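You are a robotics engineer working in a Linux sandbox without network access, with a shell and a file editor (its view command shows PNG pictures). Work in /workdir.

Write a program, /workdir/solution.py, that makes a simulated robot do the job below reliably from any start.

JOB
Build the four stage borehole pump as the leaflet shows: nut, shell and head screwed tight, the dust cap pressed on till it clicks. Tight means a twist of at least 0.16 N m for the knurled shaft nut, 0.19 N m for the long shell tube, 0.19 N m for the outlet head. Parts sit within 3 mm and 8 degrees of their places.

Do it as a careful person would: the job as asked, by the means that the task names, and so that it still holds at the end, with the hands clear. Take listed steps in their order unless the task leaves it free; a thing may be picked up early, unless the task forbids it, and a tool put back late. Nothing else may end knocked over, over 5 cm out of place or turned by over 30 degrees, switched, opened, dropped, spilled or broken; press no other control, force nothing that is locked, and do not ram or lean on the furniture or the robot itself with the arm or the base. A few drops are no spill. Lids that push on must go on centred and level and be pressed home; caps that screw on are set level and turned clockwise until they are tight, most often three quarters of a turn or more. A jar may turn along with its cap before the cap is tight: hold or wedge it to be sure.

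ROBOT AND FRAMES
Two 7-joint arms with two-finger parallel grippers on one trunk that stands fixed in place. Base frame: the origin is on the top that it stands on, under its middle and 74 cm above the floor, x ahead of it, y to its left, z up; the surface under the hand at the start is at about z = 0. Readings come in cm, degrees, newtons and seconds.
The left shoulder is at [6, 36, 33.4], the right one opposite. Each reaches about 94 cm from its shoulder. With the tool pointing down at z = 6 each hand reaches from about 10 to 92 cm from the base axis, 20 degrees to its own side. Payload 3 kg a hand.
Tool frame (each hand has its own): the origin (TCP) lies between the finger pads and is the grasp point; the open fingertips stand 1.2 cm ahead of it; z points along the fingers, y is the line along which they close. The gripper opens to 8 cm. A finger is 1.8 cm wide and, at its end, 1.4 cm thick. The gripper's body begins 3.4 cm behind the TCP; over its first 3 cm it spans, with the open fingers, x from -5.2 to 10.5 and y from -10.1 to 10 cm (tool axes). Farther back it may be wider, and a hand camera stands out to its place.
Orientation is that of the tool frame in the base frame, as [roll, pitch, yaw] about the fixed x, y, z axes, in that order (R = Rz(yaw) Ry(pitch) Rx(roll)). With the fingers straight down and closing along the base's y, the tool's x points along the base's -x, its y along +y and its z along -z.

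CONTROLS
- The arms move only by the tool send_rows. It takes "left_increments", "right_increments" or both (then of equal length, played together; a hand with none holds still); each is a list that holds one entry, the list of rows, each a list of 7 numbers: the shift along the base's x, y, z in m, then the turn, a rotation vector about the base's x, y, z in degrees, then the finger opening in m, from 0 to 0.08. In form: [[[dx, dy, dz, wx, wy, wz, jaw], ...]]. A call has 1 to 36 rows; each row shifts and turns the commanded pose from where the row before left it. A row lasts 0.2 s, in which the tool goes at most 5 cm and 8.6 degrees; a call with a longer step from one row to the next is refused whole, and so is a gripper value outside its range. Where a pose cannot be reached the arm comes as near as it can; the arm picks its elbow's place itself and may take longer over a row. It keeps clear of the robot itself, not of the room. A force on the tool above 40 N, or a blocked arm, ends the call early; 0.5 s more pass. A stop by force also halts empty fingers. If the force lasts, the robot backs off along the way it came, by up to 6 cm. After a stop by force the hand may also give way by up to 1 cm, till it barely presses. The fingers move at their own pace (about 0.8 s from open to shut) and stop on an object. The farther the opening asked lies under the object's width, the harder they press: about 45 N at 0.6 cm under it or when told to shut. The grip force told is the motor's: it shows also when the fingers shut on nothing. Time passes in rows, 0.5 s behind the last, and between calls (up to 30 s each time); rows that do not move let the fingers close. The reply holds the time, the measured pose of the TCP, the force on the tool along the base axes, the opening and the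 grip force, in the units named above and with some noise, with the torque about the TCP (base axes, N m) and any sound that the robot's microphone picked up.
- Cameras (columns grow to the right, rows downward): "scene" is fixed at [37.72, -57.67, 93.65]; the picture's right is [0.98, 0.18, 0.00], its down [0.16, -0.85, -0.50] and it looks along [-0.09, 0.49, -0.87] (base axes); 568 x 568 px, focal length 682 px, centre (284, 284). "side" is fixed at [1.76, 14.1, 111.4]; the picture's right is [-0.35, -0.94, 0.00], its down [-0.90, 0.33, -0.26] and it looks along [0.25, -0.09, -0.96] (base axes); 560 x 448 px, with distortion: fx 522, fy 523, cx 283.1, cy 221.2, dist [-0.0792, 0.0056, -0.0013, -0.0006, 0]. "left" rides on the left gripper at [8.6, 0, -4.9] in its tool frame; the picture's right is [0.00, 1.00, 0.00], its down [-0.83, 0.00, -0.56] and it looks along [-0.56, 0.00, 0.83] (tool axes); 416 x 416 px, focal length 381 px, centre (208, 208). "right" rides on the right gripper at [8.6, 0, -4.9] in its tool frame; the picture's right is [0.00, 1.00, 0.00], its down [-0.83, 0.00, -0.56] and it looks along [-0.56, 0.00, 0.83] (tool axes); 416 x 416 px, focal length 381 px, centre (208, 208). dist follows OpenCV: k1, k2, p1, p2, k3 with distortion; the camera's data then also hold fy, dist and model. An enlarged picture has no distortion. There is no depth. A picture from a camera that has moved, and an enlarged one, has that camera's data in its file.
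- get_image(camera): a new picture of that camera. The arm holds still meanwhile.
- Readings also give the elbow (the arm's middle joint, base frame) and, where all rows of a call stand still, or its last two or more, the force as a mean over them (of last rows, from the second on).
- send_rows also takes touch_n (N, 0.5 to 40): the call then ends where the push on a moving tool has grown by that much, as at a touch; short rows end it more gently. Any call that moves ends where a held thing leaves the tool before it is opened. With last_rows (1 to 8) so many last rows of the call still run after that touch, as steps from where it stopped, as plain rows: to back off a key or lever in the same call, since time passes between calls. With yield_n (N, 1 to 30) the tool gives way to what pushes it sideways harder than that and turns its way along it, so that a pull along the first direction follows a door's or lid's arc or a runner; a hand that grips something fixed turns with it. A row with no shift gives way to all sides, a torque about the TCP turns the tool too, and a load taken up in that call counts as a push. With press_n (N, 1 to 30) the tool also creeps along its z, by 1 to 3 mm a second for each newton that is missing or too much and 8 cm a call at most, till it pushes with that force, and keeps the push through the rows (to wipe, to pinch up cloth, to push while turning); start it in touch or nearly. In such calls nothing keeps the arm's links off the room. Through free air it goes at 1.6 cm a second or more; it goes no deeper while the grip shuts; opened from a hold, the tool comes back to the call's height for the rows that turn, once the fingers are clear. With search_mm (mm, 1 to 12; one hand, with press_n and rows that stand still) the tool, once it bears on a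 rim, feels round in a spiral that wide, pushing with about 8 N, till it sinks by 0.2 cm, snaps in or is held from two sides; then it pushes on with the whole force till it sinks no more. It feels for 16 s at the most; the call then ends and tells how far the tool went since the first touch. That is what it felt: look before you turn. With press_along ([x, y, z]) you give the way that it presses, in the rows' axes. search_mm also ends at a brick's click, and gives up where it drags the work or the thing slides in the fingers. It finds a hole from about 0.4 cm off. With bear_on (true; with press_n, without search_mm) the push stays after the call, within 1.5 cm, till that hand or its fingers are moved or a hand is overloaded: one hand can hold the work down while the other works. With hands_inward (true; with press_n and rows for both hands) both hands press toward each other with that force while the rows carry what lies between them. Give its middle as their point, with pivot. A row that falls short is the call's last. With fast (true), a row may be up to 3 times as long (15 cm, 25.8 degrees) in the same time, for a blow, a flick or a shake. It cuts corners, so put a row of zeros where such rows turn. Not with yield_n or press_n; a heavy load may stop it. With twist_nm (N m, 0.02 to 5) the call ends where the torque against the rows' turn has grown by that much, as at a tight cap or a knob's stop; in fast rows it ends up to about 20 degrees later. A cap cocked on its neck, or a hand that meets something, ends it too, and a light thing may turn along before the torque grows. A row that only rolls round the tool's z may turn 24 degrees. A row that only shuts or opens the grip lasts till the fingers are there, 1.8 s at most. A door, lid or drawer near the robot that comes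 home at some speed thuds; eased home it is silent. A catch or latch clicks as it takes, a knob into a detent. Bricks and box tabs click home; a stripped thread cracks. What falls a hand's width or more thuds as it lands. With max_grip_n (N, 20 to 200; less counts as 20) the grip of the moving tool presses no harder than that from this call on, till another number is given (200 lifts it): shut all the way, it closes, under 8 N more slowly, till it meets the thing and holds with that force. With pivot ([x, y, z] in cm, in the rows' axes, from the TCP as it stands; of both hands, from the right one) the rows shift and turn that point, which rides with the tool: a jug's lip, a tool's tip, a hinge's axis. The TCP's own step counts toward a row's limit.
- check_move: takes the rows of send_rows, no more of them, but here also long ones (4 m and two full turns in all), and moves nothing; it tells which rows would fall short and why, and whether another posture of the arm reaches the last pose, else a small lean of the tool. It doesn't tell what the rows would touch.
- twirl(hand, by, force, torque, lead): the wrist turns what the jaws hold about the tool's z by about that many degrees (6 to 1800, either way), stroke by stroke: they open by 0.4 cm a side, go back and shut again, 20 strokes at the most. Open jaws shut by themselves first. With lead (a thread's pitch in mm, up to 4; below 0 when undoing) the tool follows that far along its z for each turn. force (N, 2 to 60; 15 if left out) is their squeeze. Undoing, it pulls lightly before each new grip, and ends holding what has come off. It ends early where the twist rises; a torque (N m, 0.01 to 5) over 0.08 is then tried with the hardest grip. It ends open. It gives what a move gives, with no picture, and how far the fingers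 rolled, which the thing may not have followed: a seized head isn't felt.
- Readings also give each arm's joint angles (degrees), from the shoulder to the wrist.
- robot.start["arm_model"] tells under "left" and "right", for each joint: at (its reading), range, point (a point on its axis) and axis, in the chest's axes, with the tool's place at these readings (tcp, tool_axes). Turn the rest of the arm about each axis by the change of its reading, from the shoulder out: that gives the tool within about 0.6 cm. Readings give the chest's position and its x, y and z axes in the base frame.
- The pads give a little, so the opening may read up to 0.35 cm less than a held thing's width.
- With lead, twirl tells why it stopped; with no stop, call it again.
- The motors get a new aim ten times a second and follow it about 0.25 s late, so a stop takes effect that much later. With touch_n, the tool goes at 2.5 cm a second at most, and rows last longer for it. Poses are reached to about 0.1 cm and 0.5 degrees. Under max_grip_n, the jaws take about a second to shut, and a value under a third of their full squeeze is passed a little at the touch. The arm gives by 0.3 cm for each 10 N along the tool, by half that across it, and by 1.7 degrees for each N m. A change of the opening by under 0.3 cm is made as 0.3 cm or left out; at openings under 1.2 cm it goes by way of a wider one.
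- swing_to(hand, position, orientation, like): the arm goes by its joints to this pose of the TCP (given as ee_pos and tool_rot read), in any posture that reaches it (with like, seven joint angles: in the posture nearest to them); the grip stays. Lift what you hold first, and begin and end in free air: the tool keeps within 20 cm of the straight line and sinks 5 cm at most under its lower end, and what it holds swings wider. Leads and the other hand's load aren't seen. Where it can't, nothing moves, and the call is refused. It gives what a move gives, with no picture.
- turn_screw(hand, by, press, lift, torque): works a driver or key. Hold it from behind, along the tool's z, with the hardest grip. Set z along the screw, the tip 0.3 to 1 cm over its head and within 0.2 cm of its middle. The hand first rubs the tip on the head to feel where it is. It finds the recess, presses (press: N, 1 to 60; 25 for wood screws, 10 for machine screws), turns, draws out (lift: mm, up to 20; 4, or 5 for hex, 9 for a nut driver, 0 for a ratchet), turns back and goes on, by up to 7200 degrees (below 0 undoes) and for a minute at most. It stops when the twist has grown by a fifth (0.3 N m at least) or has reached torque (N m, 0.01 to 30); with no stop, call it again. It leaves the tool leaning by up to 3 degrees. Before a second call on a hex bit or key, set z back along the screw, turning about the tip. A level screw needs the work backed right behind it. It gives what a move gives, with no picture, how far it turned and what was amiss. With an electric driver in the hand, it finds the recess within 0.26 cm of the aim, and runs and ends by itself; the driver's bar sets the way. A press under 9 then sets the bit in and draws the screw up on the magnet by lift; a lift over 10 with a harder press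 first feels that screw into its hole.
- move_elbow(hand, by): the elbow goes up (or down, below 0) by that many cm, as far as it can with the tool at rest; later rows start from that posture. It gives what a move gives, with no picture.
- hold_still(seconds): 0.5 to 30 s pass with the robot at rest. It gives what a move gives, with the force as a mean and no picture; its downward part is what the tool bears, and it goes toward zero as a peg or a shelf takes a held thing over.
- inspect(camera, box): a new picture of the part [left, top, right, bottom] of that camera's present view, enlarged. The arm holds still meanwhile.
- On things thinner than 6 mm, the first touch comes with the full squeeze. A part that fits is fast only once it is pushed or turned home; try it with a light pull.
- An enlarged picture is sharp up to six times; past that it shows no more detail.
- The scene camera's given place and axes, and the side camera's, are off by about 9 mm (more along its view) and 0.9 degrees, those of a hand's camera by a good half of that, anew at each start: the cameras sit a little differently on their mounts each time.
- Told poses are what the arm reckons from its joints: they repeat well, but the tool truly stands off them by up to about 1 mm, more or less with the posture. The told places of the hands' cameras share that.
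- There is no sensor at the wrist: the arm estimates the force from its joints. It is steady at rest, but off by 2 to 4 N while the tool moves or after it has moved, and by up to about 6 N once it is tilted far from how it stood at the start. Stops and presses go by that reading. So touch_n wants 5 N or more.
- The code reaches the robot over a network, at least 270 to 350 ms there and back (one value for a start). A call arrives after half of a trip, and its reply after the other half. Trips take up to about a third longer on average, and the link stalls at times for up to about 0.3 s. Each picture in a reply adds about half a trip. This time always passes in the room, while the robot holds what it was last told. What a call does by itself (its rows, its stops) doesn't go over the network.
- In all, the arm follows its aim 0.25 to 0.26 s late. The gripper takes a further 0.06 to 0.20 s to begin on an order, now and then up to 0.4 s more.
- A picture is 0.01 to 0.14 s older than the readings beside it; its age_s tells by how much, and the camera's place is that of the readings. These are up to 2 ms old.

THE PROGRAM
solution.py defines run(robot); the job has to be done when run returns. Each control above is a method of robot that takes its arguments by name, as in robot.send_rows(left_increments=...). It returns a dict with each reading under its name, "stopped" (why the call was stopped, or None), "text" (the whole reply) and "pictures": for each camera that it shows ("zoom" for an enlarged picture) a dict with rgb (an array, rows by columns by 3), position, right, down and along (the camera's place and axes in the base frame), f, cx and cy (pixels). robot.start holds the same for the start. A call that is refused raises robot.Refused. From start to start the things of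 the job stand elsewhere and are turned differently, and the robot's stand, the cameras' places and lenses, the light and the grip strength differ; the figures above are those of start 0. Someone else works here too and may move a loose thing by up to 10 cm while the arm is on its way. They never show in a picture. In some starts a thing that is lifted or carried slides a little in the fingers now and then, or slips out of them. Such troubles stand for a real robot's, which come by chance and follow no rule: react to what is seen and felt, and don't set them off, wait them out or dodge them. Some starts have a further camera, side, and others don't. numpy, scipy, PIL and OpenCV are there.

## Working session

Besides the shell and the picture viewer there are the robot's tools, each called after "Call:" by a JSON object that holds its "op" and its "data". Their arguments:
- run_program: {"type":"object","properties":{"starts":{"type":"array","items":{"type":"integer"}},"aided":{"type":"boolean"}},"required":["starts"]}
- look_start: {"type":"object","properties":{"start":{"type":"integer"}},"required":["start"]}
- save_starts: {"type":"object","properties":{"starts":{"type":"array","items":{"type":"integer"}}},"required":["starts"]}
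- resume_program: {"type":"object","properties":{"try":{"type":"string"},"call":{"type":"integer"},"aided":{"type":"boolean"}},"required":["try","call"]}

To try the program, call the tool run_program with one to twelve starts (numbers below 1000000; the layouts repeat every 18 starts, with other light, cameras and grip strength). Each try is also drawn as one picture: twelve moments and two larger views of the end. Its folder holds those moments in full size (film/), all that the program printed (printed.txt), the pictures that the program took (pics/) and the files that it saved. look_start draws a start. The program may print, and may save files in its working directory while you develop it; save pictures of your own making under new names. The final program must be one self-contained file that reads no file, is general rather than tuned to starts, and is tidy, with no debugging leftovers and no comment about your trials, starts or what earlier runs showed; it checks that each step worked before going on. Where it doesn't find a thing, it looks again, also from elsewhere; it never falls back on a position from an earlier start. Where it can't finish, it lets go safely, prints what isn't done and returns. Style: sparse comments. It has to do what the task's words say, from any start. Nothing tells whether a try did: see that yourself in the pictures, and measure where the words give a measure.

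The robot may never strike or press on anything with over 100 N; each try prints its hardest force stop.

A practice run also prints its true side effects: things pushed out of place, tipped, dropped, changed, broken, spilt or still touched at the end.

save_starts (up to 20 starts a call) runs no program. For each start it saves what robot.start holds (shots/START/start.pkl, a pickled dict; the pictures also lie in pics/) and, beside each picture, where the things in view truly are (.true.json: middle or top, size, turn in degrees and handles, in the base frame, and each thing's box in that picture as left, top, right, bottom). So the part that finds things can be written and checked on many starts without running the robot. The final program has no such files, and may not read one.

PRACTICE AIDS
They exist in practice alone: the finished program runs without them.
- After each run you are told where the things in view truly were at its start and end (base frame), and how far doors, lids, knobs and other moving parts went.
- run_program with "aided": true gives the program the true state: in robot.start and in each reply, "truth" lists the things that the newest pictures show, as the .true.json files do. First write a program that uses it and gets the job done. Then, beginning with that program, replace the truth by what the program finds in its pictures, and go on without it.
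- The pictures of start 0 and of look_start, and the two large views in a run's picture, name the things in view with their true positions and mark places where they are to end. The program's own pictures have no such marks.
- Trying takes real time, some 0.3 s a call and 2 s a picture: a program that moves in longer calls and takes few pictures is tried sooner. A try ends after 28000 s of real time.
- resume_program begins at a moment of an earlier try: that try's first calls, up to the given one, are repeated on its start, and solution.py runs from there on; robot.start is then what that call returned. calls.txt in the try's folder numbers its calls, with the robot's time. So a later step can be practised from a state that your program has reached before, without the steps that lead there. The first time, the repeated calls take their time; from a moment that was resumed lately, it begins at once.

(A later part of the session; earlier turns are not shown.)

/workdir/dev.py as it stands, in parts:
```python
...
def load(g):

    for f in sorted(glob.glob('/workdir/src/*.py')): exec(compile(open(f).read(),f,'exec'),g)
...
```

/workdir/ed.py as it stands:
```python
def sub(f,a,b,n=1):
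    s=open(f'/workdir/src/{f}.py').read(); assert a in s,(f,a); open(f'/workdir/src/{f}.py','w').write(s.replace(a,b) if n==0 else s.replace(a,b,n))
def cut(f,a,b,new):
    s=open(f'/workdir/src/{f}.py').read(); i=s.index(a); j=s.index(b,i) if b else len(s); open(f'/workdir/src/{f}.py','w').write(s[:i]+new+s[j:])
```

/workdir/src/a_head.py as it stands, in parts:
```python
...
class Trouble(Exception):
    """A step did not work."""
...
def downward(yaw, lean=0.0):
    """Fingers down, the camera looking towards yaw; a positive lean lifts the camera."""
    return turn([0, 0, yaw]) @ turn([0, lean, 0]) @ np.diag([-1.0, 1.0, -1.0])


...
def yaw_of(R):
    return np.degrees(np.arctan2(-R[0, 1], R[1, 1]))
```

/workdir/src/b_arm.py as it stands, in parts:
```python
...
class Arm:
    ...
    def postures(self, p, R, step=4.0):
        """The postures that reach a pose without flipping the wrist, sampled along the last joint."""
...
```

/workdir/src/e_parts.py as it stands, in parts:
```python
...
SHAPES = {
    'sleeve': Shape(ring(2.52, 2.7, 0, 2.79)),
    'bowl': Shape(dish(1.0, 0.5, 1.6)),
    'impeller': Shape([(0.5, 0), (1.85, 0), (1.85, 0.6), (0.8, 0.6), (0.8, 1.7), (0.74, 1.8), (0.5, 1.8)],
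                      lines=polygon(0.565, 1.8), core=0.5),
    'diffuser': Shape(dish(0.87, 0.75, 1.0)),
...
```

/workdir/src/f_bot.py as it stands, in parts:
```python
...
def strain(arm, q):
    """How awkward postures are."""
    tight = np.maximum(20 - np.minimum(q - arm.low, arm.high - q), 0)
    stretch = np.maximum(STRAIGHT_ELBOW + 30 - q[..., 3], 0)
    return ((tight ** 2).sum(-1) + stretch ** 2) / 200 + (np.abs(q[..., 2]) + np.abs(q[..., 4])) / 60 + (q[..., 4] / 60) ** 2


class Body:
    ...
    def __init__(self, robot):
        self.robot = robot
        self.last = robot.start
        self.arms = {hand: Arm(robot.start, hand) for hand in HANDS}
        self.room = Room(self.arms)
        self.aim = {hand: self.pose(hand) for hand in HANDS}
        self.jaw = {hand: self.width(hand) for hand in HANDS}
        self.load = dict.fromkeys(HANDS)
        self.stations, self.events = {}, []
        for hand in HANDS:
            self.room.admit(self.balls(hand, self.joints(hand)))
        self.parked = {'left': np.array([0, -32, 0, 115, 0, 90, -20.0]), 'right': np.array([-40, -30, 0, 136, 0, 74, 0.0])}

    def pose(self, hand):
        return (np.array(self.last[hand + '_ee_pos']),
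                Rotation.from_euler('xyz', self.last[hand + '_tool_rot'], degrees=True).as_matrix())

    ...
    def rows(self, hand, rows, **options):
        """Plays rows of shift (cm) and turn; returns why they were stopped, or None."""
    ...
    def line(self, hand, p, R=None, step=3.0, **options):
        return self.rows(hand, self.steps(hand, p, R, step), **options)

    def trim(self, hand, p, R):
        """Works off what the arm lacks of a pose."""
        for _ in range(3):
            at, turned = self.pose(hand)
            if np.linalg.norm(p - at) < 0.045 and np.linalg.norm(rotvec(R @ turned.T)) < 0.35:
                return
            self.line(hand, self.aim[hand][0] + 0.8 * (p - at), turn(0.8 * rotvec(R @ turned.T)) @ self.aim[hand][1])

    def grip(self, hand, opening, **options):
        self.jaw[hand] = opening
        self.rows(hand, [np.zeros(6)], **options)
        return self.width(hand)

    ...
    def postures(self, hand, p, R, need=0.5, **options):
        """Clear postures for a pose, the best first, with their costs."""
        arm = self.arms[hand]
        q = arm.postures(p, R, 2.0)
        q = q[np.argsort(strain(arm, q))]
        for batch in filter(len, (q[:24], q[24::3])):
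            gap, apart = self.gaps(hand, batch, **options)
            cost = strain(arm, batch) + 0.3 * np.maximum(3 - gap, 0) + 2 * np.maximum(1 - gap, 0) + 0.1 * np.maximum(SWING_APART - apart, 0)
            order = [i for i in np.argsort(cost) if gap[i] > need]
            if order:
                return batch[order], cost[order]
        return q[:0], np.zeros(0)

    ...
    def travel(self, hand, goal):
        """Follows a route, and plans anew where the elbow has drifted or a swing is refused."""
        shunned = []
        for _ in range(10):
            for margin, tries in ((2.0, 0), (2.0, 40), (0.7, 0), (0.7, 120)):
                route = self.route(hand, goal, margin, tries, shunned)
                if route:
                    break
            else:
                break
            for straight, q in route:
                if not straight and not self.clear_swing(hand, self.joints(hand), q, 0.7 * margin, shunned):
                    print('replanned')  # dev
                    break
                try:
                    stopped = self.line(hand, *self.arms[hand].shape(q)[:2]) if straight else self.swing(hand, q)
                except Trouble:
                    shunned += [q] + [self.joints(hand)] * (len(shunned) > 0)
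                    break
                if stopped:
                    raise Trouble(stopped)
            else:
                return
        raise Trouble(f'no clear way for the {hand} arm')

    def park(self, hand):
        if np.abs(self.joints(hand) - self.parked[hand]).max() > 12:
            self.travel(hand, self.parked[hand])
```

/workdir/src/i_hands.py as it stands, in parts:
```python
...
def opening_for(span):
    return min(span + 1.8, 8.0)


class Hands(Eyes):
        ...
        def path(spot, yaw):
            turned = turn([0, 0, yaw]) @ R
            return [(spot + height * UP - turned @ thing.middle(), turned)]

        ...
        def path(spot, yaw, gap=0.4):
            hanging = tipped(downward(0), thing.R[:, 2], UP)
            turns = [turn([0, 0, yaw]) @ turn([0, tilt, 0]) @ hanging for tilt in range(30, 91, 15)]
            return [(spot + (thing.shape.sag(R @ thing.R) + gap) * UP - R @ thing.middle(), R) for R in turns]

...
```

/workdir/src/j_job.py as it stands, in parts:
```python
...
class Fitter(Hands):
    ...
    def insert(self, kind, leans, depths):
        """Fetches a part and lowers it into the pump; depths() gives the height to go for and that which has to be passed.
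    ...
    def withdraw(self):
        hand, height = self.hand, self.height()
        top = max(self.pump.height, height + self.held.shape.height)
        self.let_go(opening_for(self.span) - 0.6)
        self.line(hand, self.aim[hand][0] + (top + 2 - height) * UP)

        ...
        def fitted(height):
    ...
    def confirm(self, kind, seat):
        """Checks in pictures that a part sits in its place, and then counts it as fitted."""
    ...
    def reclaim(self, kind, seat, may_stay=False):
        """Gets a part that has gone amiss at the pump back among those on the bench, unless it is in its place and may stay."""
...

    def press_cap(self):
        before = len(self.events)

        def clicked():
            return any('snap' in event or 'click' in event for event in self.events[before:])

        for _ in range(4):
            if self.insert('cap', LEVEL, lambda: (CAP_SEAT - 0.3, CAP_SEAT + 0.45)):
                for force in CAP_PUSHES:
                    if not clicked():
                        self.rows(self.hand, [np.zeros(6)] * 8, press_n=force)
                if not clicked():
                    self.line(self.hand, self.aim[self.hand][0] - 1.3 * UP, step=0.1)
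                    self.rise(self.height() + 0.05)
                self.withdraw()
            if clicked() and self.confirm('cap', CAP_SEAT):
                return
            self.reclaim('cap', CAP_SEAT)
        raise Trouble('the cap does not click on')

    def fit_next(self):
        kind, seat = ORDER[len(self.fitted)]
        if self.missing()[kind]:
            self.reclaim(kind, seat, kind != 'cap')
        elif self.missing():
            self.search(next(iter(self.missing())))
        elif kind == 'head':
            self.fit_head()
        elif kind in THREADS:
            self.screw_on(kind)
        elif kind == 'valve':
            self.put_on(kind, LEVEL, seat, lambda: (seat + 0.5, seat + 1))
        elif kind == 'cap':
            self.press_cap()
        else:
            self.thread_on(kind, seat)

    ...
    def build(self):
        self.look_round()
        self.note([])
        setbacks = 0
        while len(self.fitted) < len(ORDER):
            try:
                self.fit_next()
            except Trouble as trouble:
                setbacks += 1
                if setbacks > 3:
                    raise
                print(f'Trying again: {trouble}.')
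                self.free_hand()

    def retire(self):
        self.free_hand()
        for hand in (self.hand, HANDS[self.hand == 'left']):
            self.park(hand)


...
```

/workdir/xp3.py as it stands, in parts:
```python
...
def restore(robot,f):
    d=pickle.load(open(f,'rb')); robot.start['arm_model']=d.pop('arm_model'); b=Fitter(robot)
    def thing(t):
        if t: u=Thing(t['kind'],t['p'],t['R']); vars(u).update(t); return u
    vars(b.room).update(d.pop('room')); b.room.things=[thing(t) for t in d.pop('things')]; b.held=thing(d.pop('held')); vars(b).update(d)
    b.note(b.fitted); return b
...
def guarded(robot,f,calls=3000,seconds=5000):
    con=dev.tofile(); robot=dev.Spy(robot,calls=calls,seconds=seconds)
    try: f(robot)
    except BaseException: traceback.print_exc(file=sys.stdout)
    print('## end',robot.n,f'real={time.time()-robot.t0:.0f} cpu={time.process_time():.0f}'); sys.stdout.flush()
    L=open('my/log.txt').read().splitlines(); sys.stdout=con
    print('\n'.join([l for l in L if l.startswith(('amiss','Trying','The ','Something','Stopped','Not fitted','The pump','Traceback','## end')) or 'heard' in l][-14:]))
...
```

```bash
cd /workdir && cat src/h_eyes.py; cat build.py ed.py
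```

```text
# ---------------------------------------------------------------- looking

SURVEY = [('right', 42, -14), ('right', 44, -42), ('right', 16, -44), ('right', 10, -14), ('right', 12, 14),
          ('left', 42, 14), ('left', 44, 42), ('left', 22, 42)]
SECOND_LOOK = [('left', 32, 46), ('left', 54, 32), ('left', 28, 24), ('left', 8, 22), ('left', 46, 2), ('right', 26, 0),
               ('right', 6, -22), ('right', 28, -28), ('right', 54, -30), ('right', 30, -50)]
PHASES = np.arange(0, 60, 3)


def view_pose(target, bearing, elevation, distance):
    """The tool pose whose camera looks at the target."""
    R = downward(bearing, elevation - 55.8)
    return target - R @ (CAMERA_AT + distance * CAMERA_AXES[:, 2]), R


class Eyes(Body):
    def __init__(self, robot):
        super().__init__(robot)
        self.mount = {hand: np.zeros(6) for hand in HANDS}
        self.base = {}
        self.base_yaw, self.phase, self.phase_marks = 0.0, None, np.zeros(len(PHASES))
        self.hand, self.held = 'right', None
        self.fitted, self.pump = [], pump_shape()

    def use(self, hand):
        self.park(HANDS[hand == 'left'])
        self.hand = hand

    def snap(self, hand, around=None, half=None):
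        """A picture from a hand's camera, enlarged round a point if one is given."""
        self.call('hold_still', seconds=0.5)
        p, R = self.pose(hand)
        if around is None:
            reply = self.robot.get_image(camera=hand)
        else:
            seen = (around - p - R @ CAMERA_AT) @ R @ CAMERA_AXES
            size = np.clip(CAMERA_F * half / seen[2], 36, CAMERA_MIDDLE)
            u, v = np.clip(CAMERA_MIDDLE + CAMERA_F * seen[:2] / seen[2], size, 2 * CAMERA_MIDDLE - size)
            reply = self.robot.inspect(camera=hand, box=[int(c) for c in (u - size, v - size, u + size, v + size)])
        picture = Picture(next(iter(reply['pictures'].values())), self.mount[hand], self.width(hand))
        picture.hand, picture.drift = hand, p - picture.tool[0]
        other = HANDS[hand == 'left']
        picture.arms = np.vstack([self.arms[hand].shape(self.joints(hand))[2][:21], self.balls(other, self.joints(other))])
        return picture

    def vantage(self, hand, target, distance, elevations, bearings=range(0, 360, 30)):
        """Goes to the handiest pose from which the camera has a free view of the target."""
        arm, other = self.arms[hand], HANDS[hand == 'left']
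        blockers = np.vstack([self.arms[other].shape(self.parked[other])[2], self.room.mast])
        best = None
        for (rank, elevation), bearing in itertools.product(enumerate(elevations), bearings):
            p, R = view_pose(target, bearing, elevation, distance)
            if best and 0.5 * rank > best[0] or self.room.hand_gap(placed(hand_balls(8), p, R)) < 1.5:
                continue
            q, cost = self.postures(hand, p, R, 1.0, alone=True)
            if len(q):
                ray = np.linspace(np.r_[p + R @ CAMERA_AT, 0], np.r_[target, 0], 12)[2:]
                free = min(ball_gaps(ray, np.vstack([blockers, arm.shape(q[0])[2][:21]])).min(), 6,
                           3 * self.room.fixed_gaps(ray[:-2]).min())
                cost = cost[0] + 0.5 * rank + 0.3 * (6 - free) + np.abs(q[0] - self.joints(hand)).max() / 100
                if best is None or cost < best[0]:
                    best = cost, q[0]
        if best is None:
            raise Trouble(f'the {hand} camera has no view of {np.round(target)}')
        self.use(hand)
        self.travel(hand, best[1])

    def two_views(self, hand, target, distance, elevations, half):
        """Enlarged pictures of a place from two sides, or from one if the arm gets to no other."""
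        self.vantage(hand, target, distance, elevations, range(0, 360, 20))
        pictures = [self.snap(hand, target, half)]
        try:
            self.vantage(hand, target, distance, elevations, yaw_of(self.pose(hand)[1]) + np.array([-110, -90, -70, 70, 90, 110]))
        except Trouble:
            return pictures
        return pictures + [self.snap(hand, target, half)]

    def calibrate(self, hand, base):
        """Finds how the camera sits on its hand, where that hand has the pump's axis, and how the shaft's hexagon is turned."""
        ahead = np.degrees(np.arctan2(*(base - self.arms[hand].shoulder)[1::-1]))
        outward = -np.sign(ahead)
        pictures = []
        self.use(hand)
        for yaw, lean, height, back in ((90, 0, 0.5, 0), (0, 25, 13, 0), (-90, 0, 0.5, 0), (-20, -22, 0, 10)):
            for share, aside in itertools.product((1, 0.7, 0.4), (0, 25, -25)):
                R = downward(ahead + outward * yaw + aside, share * lean)
                q, _ = self.postures(hand, base + (SHAFT_TOP + 3 + share * height) * UP - back * heading(yaw_of(R)), R)
                if len(q):
                    self.travel(hand, q[0])
                    pictures.append(self.snap(hand, base + 9 * UP, 13))
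                    break
        if len(pictures) < 3:
            raise Trouble(f'the {hand} hand does not get round the pump')

        def sights(shape):
            return [Sight(picture, shape, lambda x, picture=picture: picture.relative(x[:3], turn([0, 0, x[3]]), x[4:]))
                    for picture in pictures]

        guess, leeway = np.r_[base[:2], 0, self.base_yaw, np.zeros(6)], np.array([1, 1, 0.01, 2, 1, 1, 1, 0.5, 0.5, 0.5])
        x, support = fit(sights(pump_shape()), guess, leeway, (0.7, 0.5, 0.35, 0.25, 0.15, 0.1, 0.06))
        self.phase_marks += [fit(sights(Shape(SHAFT_OUTLINE, lines=hexagon(phase), core=0.45)), x, leeway / 100, [0.02])[1]
                             for phase in PHASES]
        self.phase = PHASES[np.argmax(ndimage.gaussian_filter1d(self.phase_marks, 1, mode='wrap'))]
        print('phase', self.phase, np.round(self.phase_marks, 2))  # dev
        nudges = [np.zeros(10), *(0.4 * np.eye(10)[7:]), *(-0.4 * np.eye(10)[7:])]
        x, support = max((fit(sights(pump_shape((), self.phase)), x + nudge, leeway, (0.25, 0.15, 0.1, 0.06, 0.04, 0.03), guess)
                          for nudge in nudges), key=lambda result: result[1])
        print('calibrated', hand, x.round(3), support)  # dev
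        if support < 0.3:
            raise Trouble(f'the {hand} camera does not make out the pump base')
        self.base[hand], self.base_yaw, self.mount[hand] = x[:3], x[3], x[4:]

    def views(self, views):
        """Pictures of the bench from high up, of those places that the arms get to."""
        for hand, x, y in views:
            try:
                self.vantage(hand, np.array([x, y, 0.0]), 46, (85, 72, 60, 50))
            except Trouble:
                continue
            yield self.snap(hand)

    def missing(self):
        counts = Counter(NEEDED)
        counts.subtract([kind for kind, _ in self.fitted] + [thing.kind for thing in [*self.room.things, self.held] if thing])
        return +counts

    def sightings(self, pictures, kinds):
        """What the pictures show, in the usual poses, of parts that are not accounted for."""
        return [(mark, thing) for picture in pictures for mark, thing in find_things(picture, self.room, kinds)
                if not any(thing.overlaps(other) for other in self.room.things)]

    def bodies(self):
        return [(self.pump, self.base[self.hand], np.eye(3))] + [(thing.shape, thing.p, thing.R) for thing in self.room.things]

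    def study(self, guess):
        """Looks closely at where a part seems to be; returns it as it rests there, or None."""
        size = np.hypot(guess.shape.radius, guess.shape.height / 2)
        for distance, hand in itertools.product((17, 26, 38), (self.hand, HANDS[self.hand == 'left'])):
            try:
                pictures = self.two_views(hand, guess.middle(), distance + 2 * size, (58, 70, 48, 85), size + 3)
                break
            except Trouble:
                continue
        else:
            return None
        covers = [body for body in self.bodies() if np.linalg.norm(body[1] - guess.middle()) < size + body[0].height + 3]
        thing, support = posed(guess.kind, pictures, guess.middle(), covers)
        middle = thing.middle()
        low = middle[2] - thing.shape.sag(thing.R)
        print('studied', thing.kind, middle.round(2), 'tilt', round(thing.tilt()), 'to', round(thing.bearing()), 'low', round(low, 2),  # dev
              round(support, 2), [plausible(thing, picture) for picture in pictures])  # dev
        known = any(np.linalg.norm(other.middle() - middle) < 0.8 for other in self.room.things if other.kind == thing.kind)
        possible = -0.5 < low < 5 and self.room.fixed_gaps(np.r_[middle, 0]) > 0
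        if support < 0.4 or known or not possible or not any(plausible(thing, picture) for picture in pictures):
            return None
        if abs(thing.R[2, 2]) > 0.997:
            thing.R = tipped(thing.R, UP, np.sign(thing.R[2, 2]) * UP)
        thing.floor = max(low * (low > 0.3), 0.7 * (self.room.off_plate(thing) < 1.2))
        thing.p = middle - low * (low <= 0.3) * UP - thing.R[:, 2] * thing.shape.height / 2
        thing.studied = True
        return thing

    def search(self, kind, near=None):
        """Looks for a part that is missing, first round a place; faint signs of it elsewhere are followed up last."""
        views, faint, dismissed = SURVEY + SECOND_LOOK, [], {hand: [] for hand in HANDS}

        def confirmed(guess):
            if any(guess.overlaps(other) for other in dismissed[self.hand]):
                return False
            thing = self.study(guess)
            dismissed[self.hand].append(guess)
            self.room.things += [thing] if thing else []
            return thing is not None

        if near is not None:
            views = sorted(views, key=lambda view: np.hypot(view[1] - near[0], view[2] - near[1]))
            views = [(self.hand, *near[:2])] + views[:2] + [(HANDS[self.hand == 'left'], *near[:2])] + views[2:]
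        for picture in self.views(views):
            guesses = sorted(self.sightings([picture], [kind]), key=lambda found: -found[0])[:2]
            strays = find_strays(picture, self.room, kind, self.bodies())
            print('strays', kind, [(round(s, 2), t.middle().round(1).tolist(), round(t.tilt())) for s, t in guesses + strays[:4]])  # dev
            for score, guess in guesses + strays[:2]:
                if score < 0.5 and (near is None or np.hypot(*(guess.middle() - near)[:2]) > 25):
                    faint.append((score, guess))
                elif confirmed(guess):
                    return
        if not any(confirmed(guess) for _, guess in sorted(faint, key=lambda found: -found[0])):
            raise Trouble(f'the missing {kind} is nowhere to be seen')

    def look_again(self, thing):
        """Finds out where and how a part really rests."""
        self.room.things.remove(thing)
        seen = self.study(thing)
        if seen is None:
            return self.search(thing.kind, thing.middle())
        if seen.either_way and not seen.upright() and seen.R[:, 2] @ thing.R[:, 2] < 0:
            seen.swap_ends()
        seen.either_way = thing.either_way
        self.room.things.append(seen)

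    def look_round(self):
        pictures = list(self.views(SURVEY))
        base = find_base(pictures)
        if base is None:
            base = find_base(list(self.views(SECOND_LOOK)))
        if base is None:
            raise Trouble('the pump base is nowhere to be seen')
        self.base_yaw = base[3]
        self.room.settle(base[:3], base[3])
        for hand in HANDS:
            self.calibrate(hand, base[:3])
        self.room.settle(self.base[self.hand], self.base_yaw)
        for picture in pictures:
            picture.p, picture.R = picture.mounted(self.mount[picture.hand])
        self.room.things = sort_out(self.sightings(pictures, NEEDED), NEEDED)
        print('found', len(self.room.things), self.missing())  # dev
        while self.missing():
            self.search(next(iter(self.missing())))


import dev,sys,re
s=dev.source()
s=''.join(l for l in s.splitlines(True) if not l.rstrip().endswith('# dev'))
open(sys.argv[1] if len(sys.argv)>1 else '/workdir/solution.py','w').write(s.rstrip('\n')+'\n')
def sub(f,a,b,n=1):
    s=open(f'/workdir/src/{f}.py').read(); assert a in s,(f,a); open(f'/workdir/src/{f}.py','w').write(s.replace(a,b) if n==0 else s.replace(a,b,n))
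def cut(f,a,b,new):
    s=open(f'/workdir/src/{f}.py').read(); i=s.index(a); j=s.index(b,i) if b else len(s); open(f'/workdir/src/{f}.py','w').write(s[:i]+new+s[j:])
```

```bash
cd /workdir && cat > /tmp/e.py <<'EOF'
from ed import *
cut('j_job','    def press_cap(self):','    def fit_next(self):','''    def push(self, clicked):
        for force in CAP_PUSHES:
            if not clicked():
                self.rows(self.hand, [np.zeros(6)] * 8, press_n=force)

    def push_from_above(self, clicked):
        """Presses the cap's top with the closed fingertips, as a stiff cap slides in a weak grip."""
        hand = self.hand
        p, R = self.axis + (CAP_SEAT + SHAPES['cap'].height + 1.2) * UP, downward(yaw_of(self.pose(hand)[1]))
        self.grip(hand, 0)
        self.line(hand, p + 1.2 * UP, R)
        self.trim(hand, p + 1.2 * UP, R)
        self.line(hand, p - 0.3 * UP, step=0.15, touch_n=7)
        self.push(clicked)
        if not clicked():
            self.line(hand, self.aim[hand][0] - 1.3 * UP, step=0.1)
        self.line(hand, p + 3 * UP)
        self.grip(hand, opening_for(self.span))

    def press_cap(self):
        before = len(self.events)

        def clicked():
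            return any('snap' in event or 'click' in event for event in self.events[before:])

        for _ in range(4):
            if self.insert('cap', LEVEL, lambda: (CAP_SEAT - 0.3, CAP_SEAT + 0.45)):
                self.push(clicked)
                self.withdraw()
                if not clicked():
                    self.push_from_above(clicked)
            if clicked() and self.confirm('cap', CAP_SEAT):
                return
            self.reclaim('cap', CAP_SEAT)
        raise Trouble('the cap does not click on')

''')
sub('j_job','''        setbacks = 0
''','''        setbacks = Counter()
''')
sub('j_job','''                setbacks += 1
                if setbacks > 3:
''','''                setbacks[len(self.fitted)] += 1
                if max(setbacks.values()) > 3:
''')
sub('f_bot','''        self.stations, self.events = {}, []
''','''        self.stations, self.events = {}, []
        self.dead_ends = {hand: [] for hand in HANDS}
''')
sub('f_bot','''        q = arm.postures(p, R, 2.0)
        q = q[np.argsort(strain(arm, q))]
''','''        q = arm.postures(p, R, 2.0)
        for end in self.dead_ends[hand]:
            q = q[np.abs(q - end).max(1) > 25]
        q = q[np.argsort(strain(arm, q))]
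''')
sub('f_bot','''            else:
                return
        raise Trouble(f'no clear way for the {hand} arm')
''','''            else:
                self.dead_ends[hand] = []
                return
        self.dead_ends[hand].append(goal)
        raise Trouble(f'no clear way for the {hand} arm')
''')
EOF
python3 - < /tmp/e.py && grep -n "def postures" -A32 src/b_arm.py && grep -n "cap" src/e_parts.py && cat keep/full2.py && cat dev.py | head -80
```

```text
89:    def postures(self, p, R, step=4.0):
90-        """The postures that reach a pose without flipping the wrist, sampled along the last joint."""
91-        q7 = np.radians(np.tile(np.arange(-210, 210, step), 2))[:, None]
92-        branch = np.repeat([1, -1], len(q7) // 2)
93-        offset = -np.cos(q7) * R[:, 0] + np.sin(q7) * R[:, 1]
94-        axis6 = np.sin(q7) * R[:, 0] + np.cos(q7) * R[:, 1]
95-        wrist = p - WRIST_TO_TCP * R[:, 2] - 8.8 * offset - self.shoulder
96-        upper, fore = np.hypot(31.6, 8.25), np.hypot(38.4, 8.25)
97-        with np.errstate(invalid='ignore'):
98-            q4 = np.arccos((dot(wrist, wrist) - upper ** 2 - fore ** 2) / (2 * upper * fore))
99-            q4 += np.arctan2(8.25, 31.6) + np.arctan2(8.25, 38.4)
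100-            c, s = np.cos(q4)[:, None], np.sin(q4)[:, None]
101-            along, across = 38.4 + 31.6 * c + 8.25 * s, 8.25 + 31.6 * s - 8.25 * c
102-            a, b = dot(wrist, offset), wrist @ R[:, 2]
103-            phi = np.arctan2(b, a) + branch * np.arccos(along[:, 0] / np.hypot(a, b))
104-            f = np.cos(phi)[:, None] * offset + np.sin(phi)[:, None] * R[:, 2]
105-            n = (wrist - along * f) / across
106-            u, m = c * f + s * n, s * f - c * n
107-            q1, q2 = np.arctan2(u[:, 1], u[:, 0]), np.arccos(u[:, 2])
108-        axis2 = np.stack([-np.sin(q1), np.cos(q1), 0 * q1], -1)
109-        axis4 = np.cross(u, m)
110-        q3 = np.arctan2(dot(np.cross(axis2, axis4), u), dot(axis2, axis4))
111-        q5 = np.arctan2(dot(np.cross(axis4, axis6), f), dot(axis4, axis6))
112-        q = np.degrees(np.stack([q1, q2, q3, q4, q5, np.pi / 2 - phi, q7[:, 0]], -1))
113-        q = np.vstack([q, q * [1, -1, 1, 1, 1, 1, 1] + [180, 0, 180, 0, 0, 0, 0]])
114-        q[:, :6] = wrap(q[:, :6])
115-        q *= self.signs
116-        return q[(self.slack(q) > 3) & (np.abs(q[:, 4]) < WRIST_ROLL)]
117-
118-    def nudged(self, q, p, R):
119-        """Postures moved with the least joint motion towards tool poses, and by how much they missed these before."""
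120-        points, turns = self.frames(q)
121-        tool = turns[..., 6, :, :] * [-1, 1, -1]
33:    'cap': Shape([(0, 0), (1.3, 0), (1.3, 0.5), (1.85, 0.5), (1.85, 2.07), (0, 2.07)]),
37:         'nut': (2.46, 0.2), 'tube': (5.48, TUBE_LENGTH - 2.6), 'head': (4.5, 2.0), 'valve': (1.2, 3.1), 'cap': (3.7, 0.8)}
41:          'head': (5.48, 1.1, 103, 180), 'valve': (1.2, 2.9, 100), 'cap': (3.7, 1.3, 90, 180)}
import sys; sys.path.insert(0,'/workdir')
import dev; dev.load(globals()); exec(open('/workdir/xp3.py').read())
_ti=Trouble.__init__
def ti(self,*a): print('!! Trouble',*a); _ti(self,*a)
Trouble.__init__=ti
hook(Eyes,'search',lambda b,*a:save(b,'search'))
def run(robot): guarded(robot,_run,calls=LIMIT)
LIMIT=3000
import os,glob,pickle,time,sys,numpy as np,cv2
def source():
    return ''.join(open(f).read() for f in sorted(glob.glob('/workdir/src/*.py')))
def load(g):

    for f in sorted(glob.glob('/workdir/src/*.py')): exec(compile(open(f).read(),f,'exec'),g)
KNOWN=('t:','left_','right_','chest ','left joints','right joints')
def tofile():
    os.makedirs('my',exist_ok=True); out=sys.stdout; sys.stdout=open('my/log.txt','w',buffering=1); return out
class Spy:
    """Logs every call and keeps the pictures."""
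    def __init__(s,robot,quiet=False,calls=400,seconds=900):
        s.calls=calls; s.seconds=seconds; s.tries=0; import signal; signal.signal(signal.SIGALRM,lambda *a:sys.exit('HARNESS: real time is up')); signal.alarm(seconds+120)
        s.robot=robot; s.start=robot.start; s.Refused=robot.Refused; s.n=0; s.last=robot.start; s.tag=''; s.quiet=quiet; s.t0=time.time()
        os.makedirs('my',exist_ok=True); pickle.dump(robot.start,open('my/start.pkl','wb'))
    def __getattr__(s,name):
        def f(**k):
            s.tries+=1
            if s.tries>s.calls or time.time()-s.t0>s.seconds: sys.exit('HARNESS: budget used up')
            try: r=getattr(s.robot,name)(**k)
            except s.Refused as e:
                print('  REFUSED',name,e,{a:np.round(b,1).tolist() for a,b in k.items() if a in('position','orientation','like')},s.last.get(k.get('hand','left')+'_joint angles')); raise
            s.n+=1
            if name in('get_image','inspect'):
                pic=list(r['pictures'].values())[0]; s.truth=r.get('truth')
                pickle.dump(dict(tag=s.tag,cam=k['camera'],pic=pic,r={a:b for a,b in s.last.items() if a not in('pictures','arm_model')},truth=r.get('truth')),open(f'my/{s.n:04d}.pkl','wb'))
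                print(f'  [{s.n}] {name} {k["camera"]} {s.tag}'); return r
            if name=='check_move':
                print(f'  [{s.n}] check',r['text'][:200]); return r
            before=s.last; s.last=r
            h=k.get('hand') or ('left' if 'left_increments' in k else 'right' if 'right_increments' in k else getattr(s,'_h','left')) 
            s.__dict__['_h']=h
            o={a:b for a,b in k.items() if a not in('hand','left_increments','right_increments','position','orientation','like')}
            e=''
            if 'like' in k: e=f"dq {np.abs(np.array(k['like'])-r[h+'_joint angles']).max():.0f}"+(f" from {before[h+'_joint angles']} like {np.round(k['like'],1).tolist()} at {r[h+'_joint angles']}" if r['stopped'] else '')
            if name=='send_rows':
                a=np.array(k[h+'_increments'][0]); e=f"n{len(a)} d{(a[:,:3].sum(0)*100).round(2).tolist()} w{a[:,3:6].sum(0).round(1).tolist()} j{a[-1,6]*100:.1f}"
            print(f"  [{s.n}] {r['t']} {name} {h[0]} {e} {o or ''} -> {r[h+'_ee_pos']} {r[h+'_tool_rot']} F{r[h+'_contact_force']} Tz{r[h+'_wrist_torque'][2]} w{r[h+'_grip_width']} {r[h+'_finger_force']}")
            for l in r['text'].split('\n'):
                if not l.startswith(KNOWN) and 'so far' not in l: print('      >>',l)
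            sys.stdout.flush()
            return r
        if name.startswith('_'): raise AttributeError(name)
        return f
def shots(run):
    out=[]
    for f in sorted(glob.glob(f'/workdir/runs/{run}*/my/0*.pkl')):
        d=pickle.load(open(f,'rb')); d['n']=int(f[-8:-4]); d['file']=f; out.append(d)
    return out
```

```bash
cd /workdir && cat > /tmp/e.py <<'EOF'
from ed import *
sub('j_job','''        self.line(hand, p - 0.3 * UP, step=0.15, touch_n=7)
        self.push(clicked)
        if not clicked():
            self.line(hand, self.aim[hand][0] - 1.3 * UP, step=0.1)
''','''        if self.line(hand, p - 0.7 * UP, step=0.15, touch_n=7):
            self.push(clicked)
            if not clicked():
                self.line(hand, self.aim[hand][0] - 1.3 * UP, step=0.1)
''')
EOF
python3 - < /tmp/e.py; cat xp3.py; ls runs/065_start253/my/*.pk | tail -5; grep -n "== cap\|measured valve" runs/065_start253/my/log.txt; cat runs/066_start253/calls.txt | sed -n '1,3p'; tail -25 runs/066_start253/calls.txt | cut -c1-100 | head -10
```

```text
# development harness: logs, state snapshots and truth beside the real program
import pickle,time,traceback
np.set_printoptions(precision=2,suppress=True,linewidth=170)
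KEEP=('mount','base','base_yaw','phase','hand','held','fitted','span','aim','jaw','load','room','axis','yaw','pump')
LONG={'sleeve':'sleeve','bowl':'bowl','impeller':'impeller','diffuser':'diffuser','bearing':'bearing','nut':'nut','tube':'tube','head':'head','valve':'valve','cap':'cap'}
def save(b,label):
    def flat(t): return t and {k:v for k,v in vars(t).items() if k!='shape'}
    d={k:getattr(b,k) for k in KEEP if k not in('room','held','empty','pump')}
    d['room']={k:v for k,v in vars(b.room).items() if k not in('arms','things')}; d['things']=[flat(t) for t in b.room.things]; d['held']=flat(b.held)
    d['arm_model']=b.robot.start['arm_model']
    pickle.dump(d,open(f'my/state_{b.robot.n:04d}.pk','wb')); print(f'## state {b.robot.n} {label} t={b.last["t"]} real={time.time()-b.robot.t0:.0f} cpu={time.process_time():.0f}')
def restore(robot,f):
    d=pickle.load(open(f,'rb')); robot.start['arm_model']=d.pop('arm_model'); b=Fitter(robot)
    def thing(t):
        if t: u=Thing(t['kind'],t['p'],t['R']); vars(u).update(t); return u
    vars(b.room).update(d.pop('room')); b.room.things=[thing(t) for t in d.pop('things')]; b.held=thing(d.pop('held')); vars(b).update(d)
    b.note(b.fitted); return b
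def tr(b,kind,near=None):
    T=[t for t in getattr(b.robot,'__dict__').get('truth') or [] if kind in t['name'] and 'centre' in t]
    if near is not None: T=sorted(T,key=lambda t:np.linalg.norm(t['centre']-near))[:1]
    for t in T: print('    TRUE',t['name'],t['centre'],t['yaw'],t.get('tilt'),t.get('foot_top_z'))
def hook(cls,name,before=None,after=None):
    f=getattr(cls,name)
    def g(self,*a,**k):
        if before: before(self,*a)
        r=f(self,*a,**k)
        if after: after(self,*a)
        return r
    setattr(cls,name,g)
def tag(b,kind,*a): b.robot.tag=kind; save(b,kind)
hook(Fitter,'insert',tag); hook(Fitter,'unscrew_tube',lambda b:tag(b,'unscrew'))
hook(Eyes,'study',None,lambda b,g:tr(b,g.kind,g.middle()))
hook(Fitter,'measure',None,lambda b,kind,seat,high:tr(b,kind,b.base[b.hand]+(seat+SHAPES[kind].height/2)*UP))
hook(Hands,'in_hand',None,lambda b,p:b.held.kind in('tube','impeller') and tr(b,b.held.kind,b.pose(b.hand)[0]))
hook(Hands,'take',lambda b,t,g:t.kind=='tube' and print('    tube end',t.R[:,2]))
_Trouble=Trouble.__init__
def guarded(robot,f,calls=3000,seconds=5000):
    con=dev.tofile(); robot=dev.Spy(robot,calls=calls,seconds=seconds)
    try: f(robot)
    except BaseException: traceback.print_exc(file=sys.stdout)
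    print('## end',robot.n,f'real={time.time()-robot.t0:.0f} cpu={time.process_time():.0f}'); sys.stdout.flush()
    L=open('my/log.txt').read().splitlines(); sys.stdout=con
    print('\n'.join([l for l in L if l.startswith(('amiss','Trying','The ','Something','Stopped','Not fitted','The pump','Traceback','## end')) or 'heard' in l][-14:]))
_run=run
def run(robot): guarded(robot,_run)
runs/065_start253/my/state_0722.pk
runs/065_start253/my/state_0791.pk
runs/065_start253/my/state_0835.pk
runs/065_start253/my/state_0891.pk
runs/065_start253/my/state_0940.pk
1187:measured valve [ 0.05  0.02 -0.01] 2.5 0.63
1190:== cap [44.4 14.  -0. ] 0 0.61 right 210 0 0 [  53.   32.   -1.  109.    1.   38. -158.]
1256:== cap [ 38. -28.   0.] 0 1.07 left 300 0 0 [63. 46.  1. 85. -1. 49.  4.]
1 2.8 s send_rows
2 5.4 s send_rows
3 6.8 s hold_still
912 2259.5 s send_rows
913 2260.9 s send_rows
914 2264.6 s send_rows
915 2265.7 s send_rows
916 2267.9 s send_rows
917 2269.2 s send_rows
918 2270.5 s hold_still
919 2270.9 s get_image
920 2272.6 s send_rows
921 2273.7 s send_rows
```

```bash
cd /workdir && grep -n "## state 891\|\[891\]\|\[890\]\|\[889\]" runs/065_start253/my/log.txt | cut -c1-150; sed -n '884,893p' runs/065_start253/calls.txt; cat > solution.py <<'EOF'
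import sys; sys.path.insert(0,'/workdir')
import dev; dev.load(globals()); exec(open('/workdir/xp3.py').read())
def trial(robot):
    b=restore(robot,'/workdir/runs/065_start253/my/state_0891.pk')
    b.press_cap(); b.retire(); print('The cap', b.fitted[-1])
def run(robot): guarded(robot,trial)
EOF
cp solution.py keep/cap3.py
```

```text
1184:  [889] 2217.6 swing_to r dq 0  -> [37.66, -8.01, 30.34] [-180.0, 7.9, -110.2] F[0.6, 2.0, -1.3] Tz-0.11 w2.44 0.1
1185:  [890] 2218.9 hold_still r  {'seconds': 0.5} -> [37.66, -8.02, 30.34] [-180.0, 7.9, -110.2] F[0.6, 2.2, -1.4] Tz-0.12 w2.44 0.0
1186:  [891] inspect right valve
1189:## state 891 cap t=2218.9 real=2738 cpu=230
884 2209.3 s send_rows
885 2210.8 s send_rows
886 2212.6 s send_rows
887 2214.0 s hold_still
888 2214.3 s inspect
889 2217.6 s swing_to
890 2218.9 s hold_still
891 2219.3 s inspect
892 2222.8 s send_rows
893 2227.4 s swing_to
```

Call:
{"op": "resume_program", "data": {"try": "065_start253", "call": 891}}

```text
start 253: the program ran to its end; ended at 2293 s after 38 calls; force stops 0; side effects: none; picture: runs/067_start253/film.png
truly, at the start (base frame, cm): strainer sleeve middle [32.8, 7.2, 1.4], turned 2.0 degrees; stage bowl middle [21.5, -3.1, 0.8], turned -86.0 degrees; stage impeller middle [28.6, -9.3, 0.9], turned -58.0 degrees; diffuser plate middle [12.3, 6.1, 0.5], turned 83.0 degrees; stage bowl middle [20.9, 13.2, 0.8], turned -121.0 degrees; stage impeller middle [24.7, -28.8, 0.9], turned -66.0 degrees; diffuser plate middle [11.2, 18.3, 0.5], turned 33.0 degrees; stage bowl middle [22.8, 23.1, 0.8], turned 79.0 degrees; stage impeller middle [35.7, -32.5, 0.9], turned -47.0 degrees; diffuser plate middle [45.1, -43.7, 0.5], turned 41.0 degrees; stage bowl middle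 [32.3, 16.0, 0.8], turned 177.0 degrees; stage impeller middle [19.0, -35.9, 0.9], turned -164.0 degrees; diffuser plate middle [45.5, -21.5, 0.5], turned 111.0 degrees; top bearing middle [20.4, -13.6, 0.7], turned -29.0 degrees; check valve middle [18.4, -23.1, 2.1], turned 140.0 degrees; knurled shaft nut middle [38.9, 6.2, 0.6], turned 20.0 degrees
truly, at the end (base frame, cm): strainer sleeve middle [38.5, -6.0, 4.4], turned 0.0 degrees; stage bowl middle [38.5, -6.0, 7.6], turned -104.0 degrees; stage impeller middle [38.5, -6.0, 8.2], turned -30.0 degrees; diffuser plate middle [38.5, -6.0, 13.0], turned 54.0 degrees; stage bowl middle [38.5, -6.0, 14.1], turned -128.0 degrees; stage impeller middle [38.5, -6.0, 12.6], turned 151.0 degrees; diffuser plate middle [38.5, -6.0, 10.8], turned 46.0 degrees; stage bowl middle [38.5, -6.0, 11.9], turned 61.0 degrees; stage impeller middle [38.5, -6.0, 10.4], turned -28.0 degrees; diffuser plate middle [38.5, -6.0, 8.7], turned 91.0 degrees; stage bowl middle [38.5, -5.9, 9.8], turned 148.0 degrees; stage impeller middle [38.5, -6.0, 14.7], turned -146.0 degrees; diffuser plate middle [38.5, -6.0, 15.2], turned 142.0 degrees; top bearing middle [38.5, -6.0, 16.2], turned -8.0 degrees; check valve middle [38.5, -6.0, 21.4], turned 49.0 degrees; long shell tube middle [38.5, -6.0, 12.6], turned 136.0 degrees
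      >> heard: snap
The cap ('cap', 22.2)
## end 38 real=68 cpu=7
```

```bash
cd /workdir && cut -c1-210 runs/067_start253/my/log.txt | tail -42
```

```text
  [8] 2235.4 send_rows r n4 d[0.0, 0.0, -1.5] w[-0.0, 0.0, 0.0] j5.5 {'touch_n': 9} -> [44.47, 14.12, 1.99] [-180.0, -0.1, 30.0] F[2.8, 3.5, 1.7] Tz-0.06 w5.51 0.0
  [9] 2236.5 send_rows r n1 d[0.01, 0.02, 0.03] w[-0.0, 0.1, 0.0] j5.5  -> [44.47, 14.12, 2.01] [-180.0, -0.2, 30.0] F[3.0, 3.5, 1.7] Tz-0.06 w5.51 0.1
  [10] 2237.9 send_rows r n1 d[0.0, 0.0, 0.0] w[0.0, 0.0, 0.0] j0.0 {'max_grip_n': 200} -> [44.46, 14.11, 2.11] [-180.0, -0.1, 30.0] F[1.8, 3.5, 0.7] Tz-0.09 w3.63 25.6
  [11] 2239.4 send_rows r n3 d[0.0, 0.0, 1.5] w[0.0, 0.0, 0.0] j0.0  -> [44.5, 14.13, 3.59] [-180.0, -0.1, 30.0] F[2.9, 3.5, -1.8] Tz-0.08 w3.63 26.4
  [12] 2241.3 send_rows r n5 d[-0.14, -0.13, 6.45] w[0.0, 0.0, 0.0] j0.0  -> [44.38, 13.97, 10.0] [179.9, -0.1, 30.0] F[1.3, 1.9, 0.0] Tz-0.11 w3.63 26.1
  [13] 2244.1 send_rows r n5 d[-0.01, -0.06, 12.05] w[0.1, -0.2, -0.1] j0.0  -> [44.36, 13.92, 22.11] [-180.0, -0.1, 30.0] F[-1.0, 2.5, -0.2] Tz-0.07 w3.63 26.4
  [14] 2246.2 swing_to r dq 0  -> [38.4, -6.07, 27.49] [180.0, 0.1, -20.3] F[2.1, 3.9, -0.3] Tz-0.09 w3.63 25.7
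  [15] 2247.5 hold_still r  {'seconds': 0.5} -> [38.41, -6.02, 27.48] [-179.9, 0.0, -20.2] F[2.0, 3.8, -0.5] Tz-0.1 w3.63 26.3
  [16] get_image right cap
   tight [-0.03 -0.02  0.03 -0.03 -0.49 -0.01] 0.81 loose [-0.01 -0.02  0.01 -0.01 -0.97 -0.  ] 0.85
in hand cap [-0.03 -0.02  0.03 -0.03 -0.49 -0.01] 0.81
pump [0.02 0.02 0.03] 0.59
  [17] 2249.8 send_rows r n1 d[0.14, 0.01, -1.43] w[-0.1, -0.5, 0.0] j0.0  -> [38.58, -6.01, 26.05] [180.0, -0.5, -20.2] F[1.3, 1.2, -1.1] Tz-0.02 w3.63 26.1
  [18] 2252.7 send_rows r n9 d[0.0, 0.0, -2.08] w[0.0, 0.0, 0.0] j0.0 {'touch_n': 7} -> [38.56, -6.0, 24.45] [180.0, -0.4, -20.2] F[2.0, 2.1, 1.6] Tz-0.08 w3.63 25.9
      >> stopped in row 9 (right hand): the force on the tool changed by as much as was asked; the commanded pose now lies on the row's line, as far along as the tool got
sunk cap goal 21.9 at 22.38 True
  [19] 2255.2 send_rows r n8 d[0.0, 0.0, 0.0] w[0.0, 0.0, 0.0] j0.0 {'press_n': 16} -> [38.58, -5.95, 24.42] [-179.8, -0.6, -20.2] F[-0.5, 0.3, 13.9] Tz-0.07 w3.63 25.9
  [20] 2257.6 send_rows r n8 d[0.0, 0.0, 0.0] w[0.0, 0.0, 0.0] j0.0 {'press_n': 23} -> [38.61, -5.94, 24.12] [-179.7, -0.7, -20.2] F[-3.8, -0.8, 21.3] Tz-0.06 w3.63 26.0
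  [21] 2260.1 send_rows r n8 d[0.0, 0.0, 0.0] w[0.0, 0.0, 0.0] j0.0 {'press_n': 30} -> [38.65, -5.97, 23.95] [-179.9, -0.6, -20.2] F[-5.3, -3.5, 29.9] Tz-0.08 w3.63 25.4
  [22] 2261.8 send_rows r n1 d[0.0, 0.0, 0.0] w[0.0, 0.0, 0.0] j4.9  -> [38.65, -5.98, 23.96] [-180.0, -0.5, -20.2] F[1.6, 1.3, -0.3] Tz-0.05 w4.96 0.1
  [23] 2263.1 send_rows r n2 d[0.0, 0.0, 4.07] w[0.0, 0.0, 0.0] j4.9  -> [38.58, -6.03, 26.68] [-180.0, -0.5, -20.2] F[0.0, 1.0, 1.3] Tz-0.08 w4.96 0.0
  [24] 2264.6 send_rows r n1 d[0.0, 0.0, 0.0] w[0.0, 0.0, 0.0] j0.0  -> [38.59, -6.02, 26.72] [-180.0, -0.5, -20.2] F[0.7, 0.3, 0.5] Tz-0.21 w0.0 20.5
  [25] 2265.6 send_rows r n1 d[-0.05, 0.05, 0.03] w[0.2, 0.5, 0.0] j0.0  -> [38.51, -5.96, 26.73] [-179.9, 0.0, -20.2] F[0.5, 0.8, 0.5] Tz-0.16 w0.0 20.9
  [26] 2268.3 send_rows r n13 d[0.0, 0.0, -1.9] w[0.0, 0.0, 0.0] j0.0 {'touch_n': 7} -> [38.56, -5.92, 25.68] [-179.9, 0.0, -20.2] F[0.5, 1.1, 2.5] Tz-0.04 w0.0 20.0
      >> stopped in row 9 (right hand): the force on the tool changed by as much as was asked; the commanded pose now lies on the row's line, as far along as the tool got
  [27] 2270.8 send_rows r n8 d[0.0, 0.0, 0.0] w[0.0, 0.0, 0.0] j0.0 {'press_n': 16} -> [38.59, -5.9, 25.64] [-179.7, -0.1, -20.2] F[-1.5, 0.2, 15.0] Tz-0.01 w0.0 20.3
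  [28] 2273.2 send_rows r n8 d[0.0, 0.0, 0.0] w[0.0, 0.0, 0.0] j0.0 {'press_n': 23} -> [38.6, -5.89, 25.63] [-179.6, -0.1, -20.2] F[-3.7, -1.4, 21.8] Tz-0.01 w0.0 20.8
  [29] 2275.7 send_rows r n8 d[0.0, 0.0, 0.0] w[0.0, 0.0, 0.0] j0.0 {'press_n': 30} -> [38.55, -5.93, 25.52] [-179.6, -0.1, -20.2] F[-6.7, -4.7, 29.4] Tz0.03 w0.0 20.6
      >> heard: snap
Heard: snap.
  [30] 2276.8 send_rows r n1 d[-0.02, -0.05, 2.99] w[0.0, 0.0, 0.0] j0.0  -> [38.48, -6.0, 27.23] [-179.9, 0.0, -20.2] F[1.7, 1.3, 0.2] Tz-0.07 w0.0 20.9
  [31] 2278.4 send_rows r n1 d[0.0, 0.0, 0.0] w[0.0, 0.0, 0.0] j5.5  -> [38.48, -5.99, 27.24] [-179.9, 0.0, -20.2] F[1.6, 1.3, 0.1] Tz-0.08 w5.48 0.0
  [32] 2280.0 send_rows r n2 d[1.99, -0.75, 4.95] w[2.6, 7.4, 0.2] j5.5  -> [40.47, -6.81, 32.23] [-179.8, 7.9, -19.6] F[-0.8, 0.9, -1.4] Tz-0.05 w5.48 0.1
  [33] 2281.3 hold_still r  {'seconds': 0.5} -> [40.47, -6.81, 32.19] [-179.8, 7.9, -19.7] F[-0.9, 0.8, -1.4] Tz-0.06 w5.48 0.0
  [34] inspect right cap
  [35] 2284.5 swing_to r dq 1  -> [39.76, -4.32, 32.21] [179.9, 7.6, 50.3] F[1.5, 1.0, 0.7] Tz-0.05 w5.48 0.0
  [36] 2285.8 hold_still r  {'seconds': 0.5} -> [39.77, -4.33, 32.19] [179.9, 7.6, 50.1] F[1.9, 0.9, 0.8] Tz-0.06 w5.48 0.1
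  [37] inspect right cap
measured cap [-0.02  0.   -0.01] 0.6 0.78
  [38] 2292.9 swing_to r dq 0  -> [36.13, -61.24, 41.5] [180.0, 0.2, 140.0] F[2.9, 2.4, -0.5] Tz-0.04 w5.48 0.1
The cap ('cap', 22.2)
## end 38 real=68 cpu=7
```

```bash
cd /workdir && python3 build.py && python3 -m py_compile solution.py && awk 'length>140' solution.py | wc -l; grep -c "# dev" solution.py; grep -n "open(\|import " solution.py; wc -l solution.py; cp solution.py keep/sol_e.py; rm -rf keep/src_e; cp -r src keep/src_e; python3 -m pyflakes solution.py 2>&1 | head
```

```text
0
0
2:import functools
3:import heapq
4:import itertools
5:from collections import Counter, namedtuple
7:import cv2
8:import numpy as np
9:from scipy import ndimage
10:from scipy.optimize import linear_sum_assignment
11:from scipy.spatial.transform import Rotation
2152 solution.py
python3.13: No module named pyflakes
```

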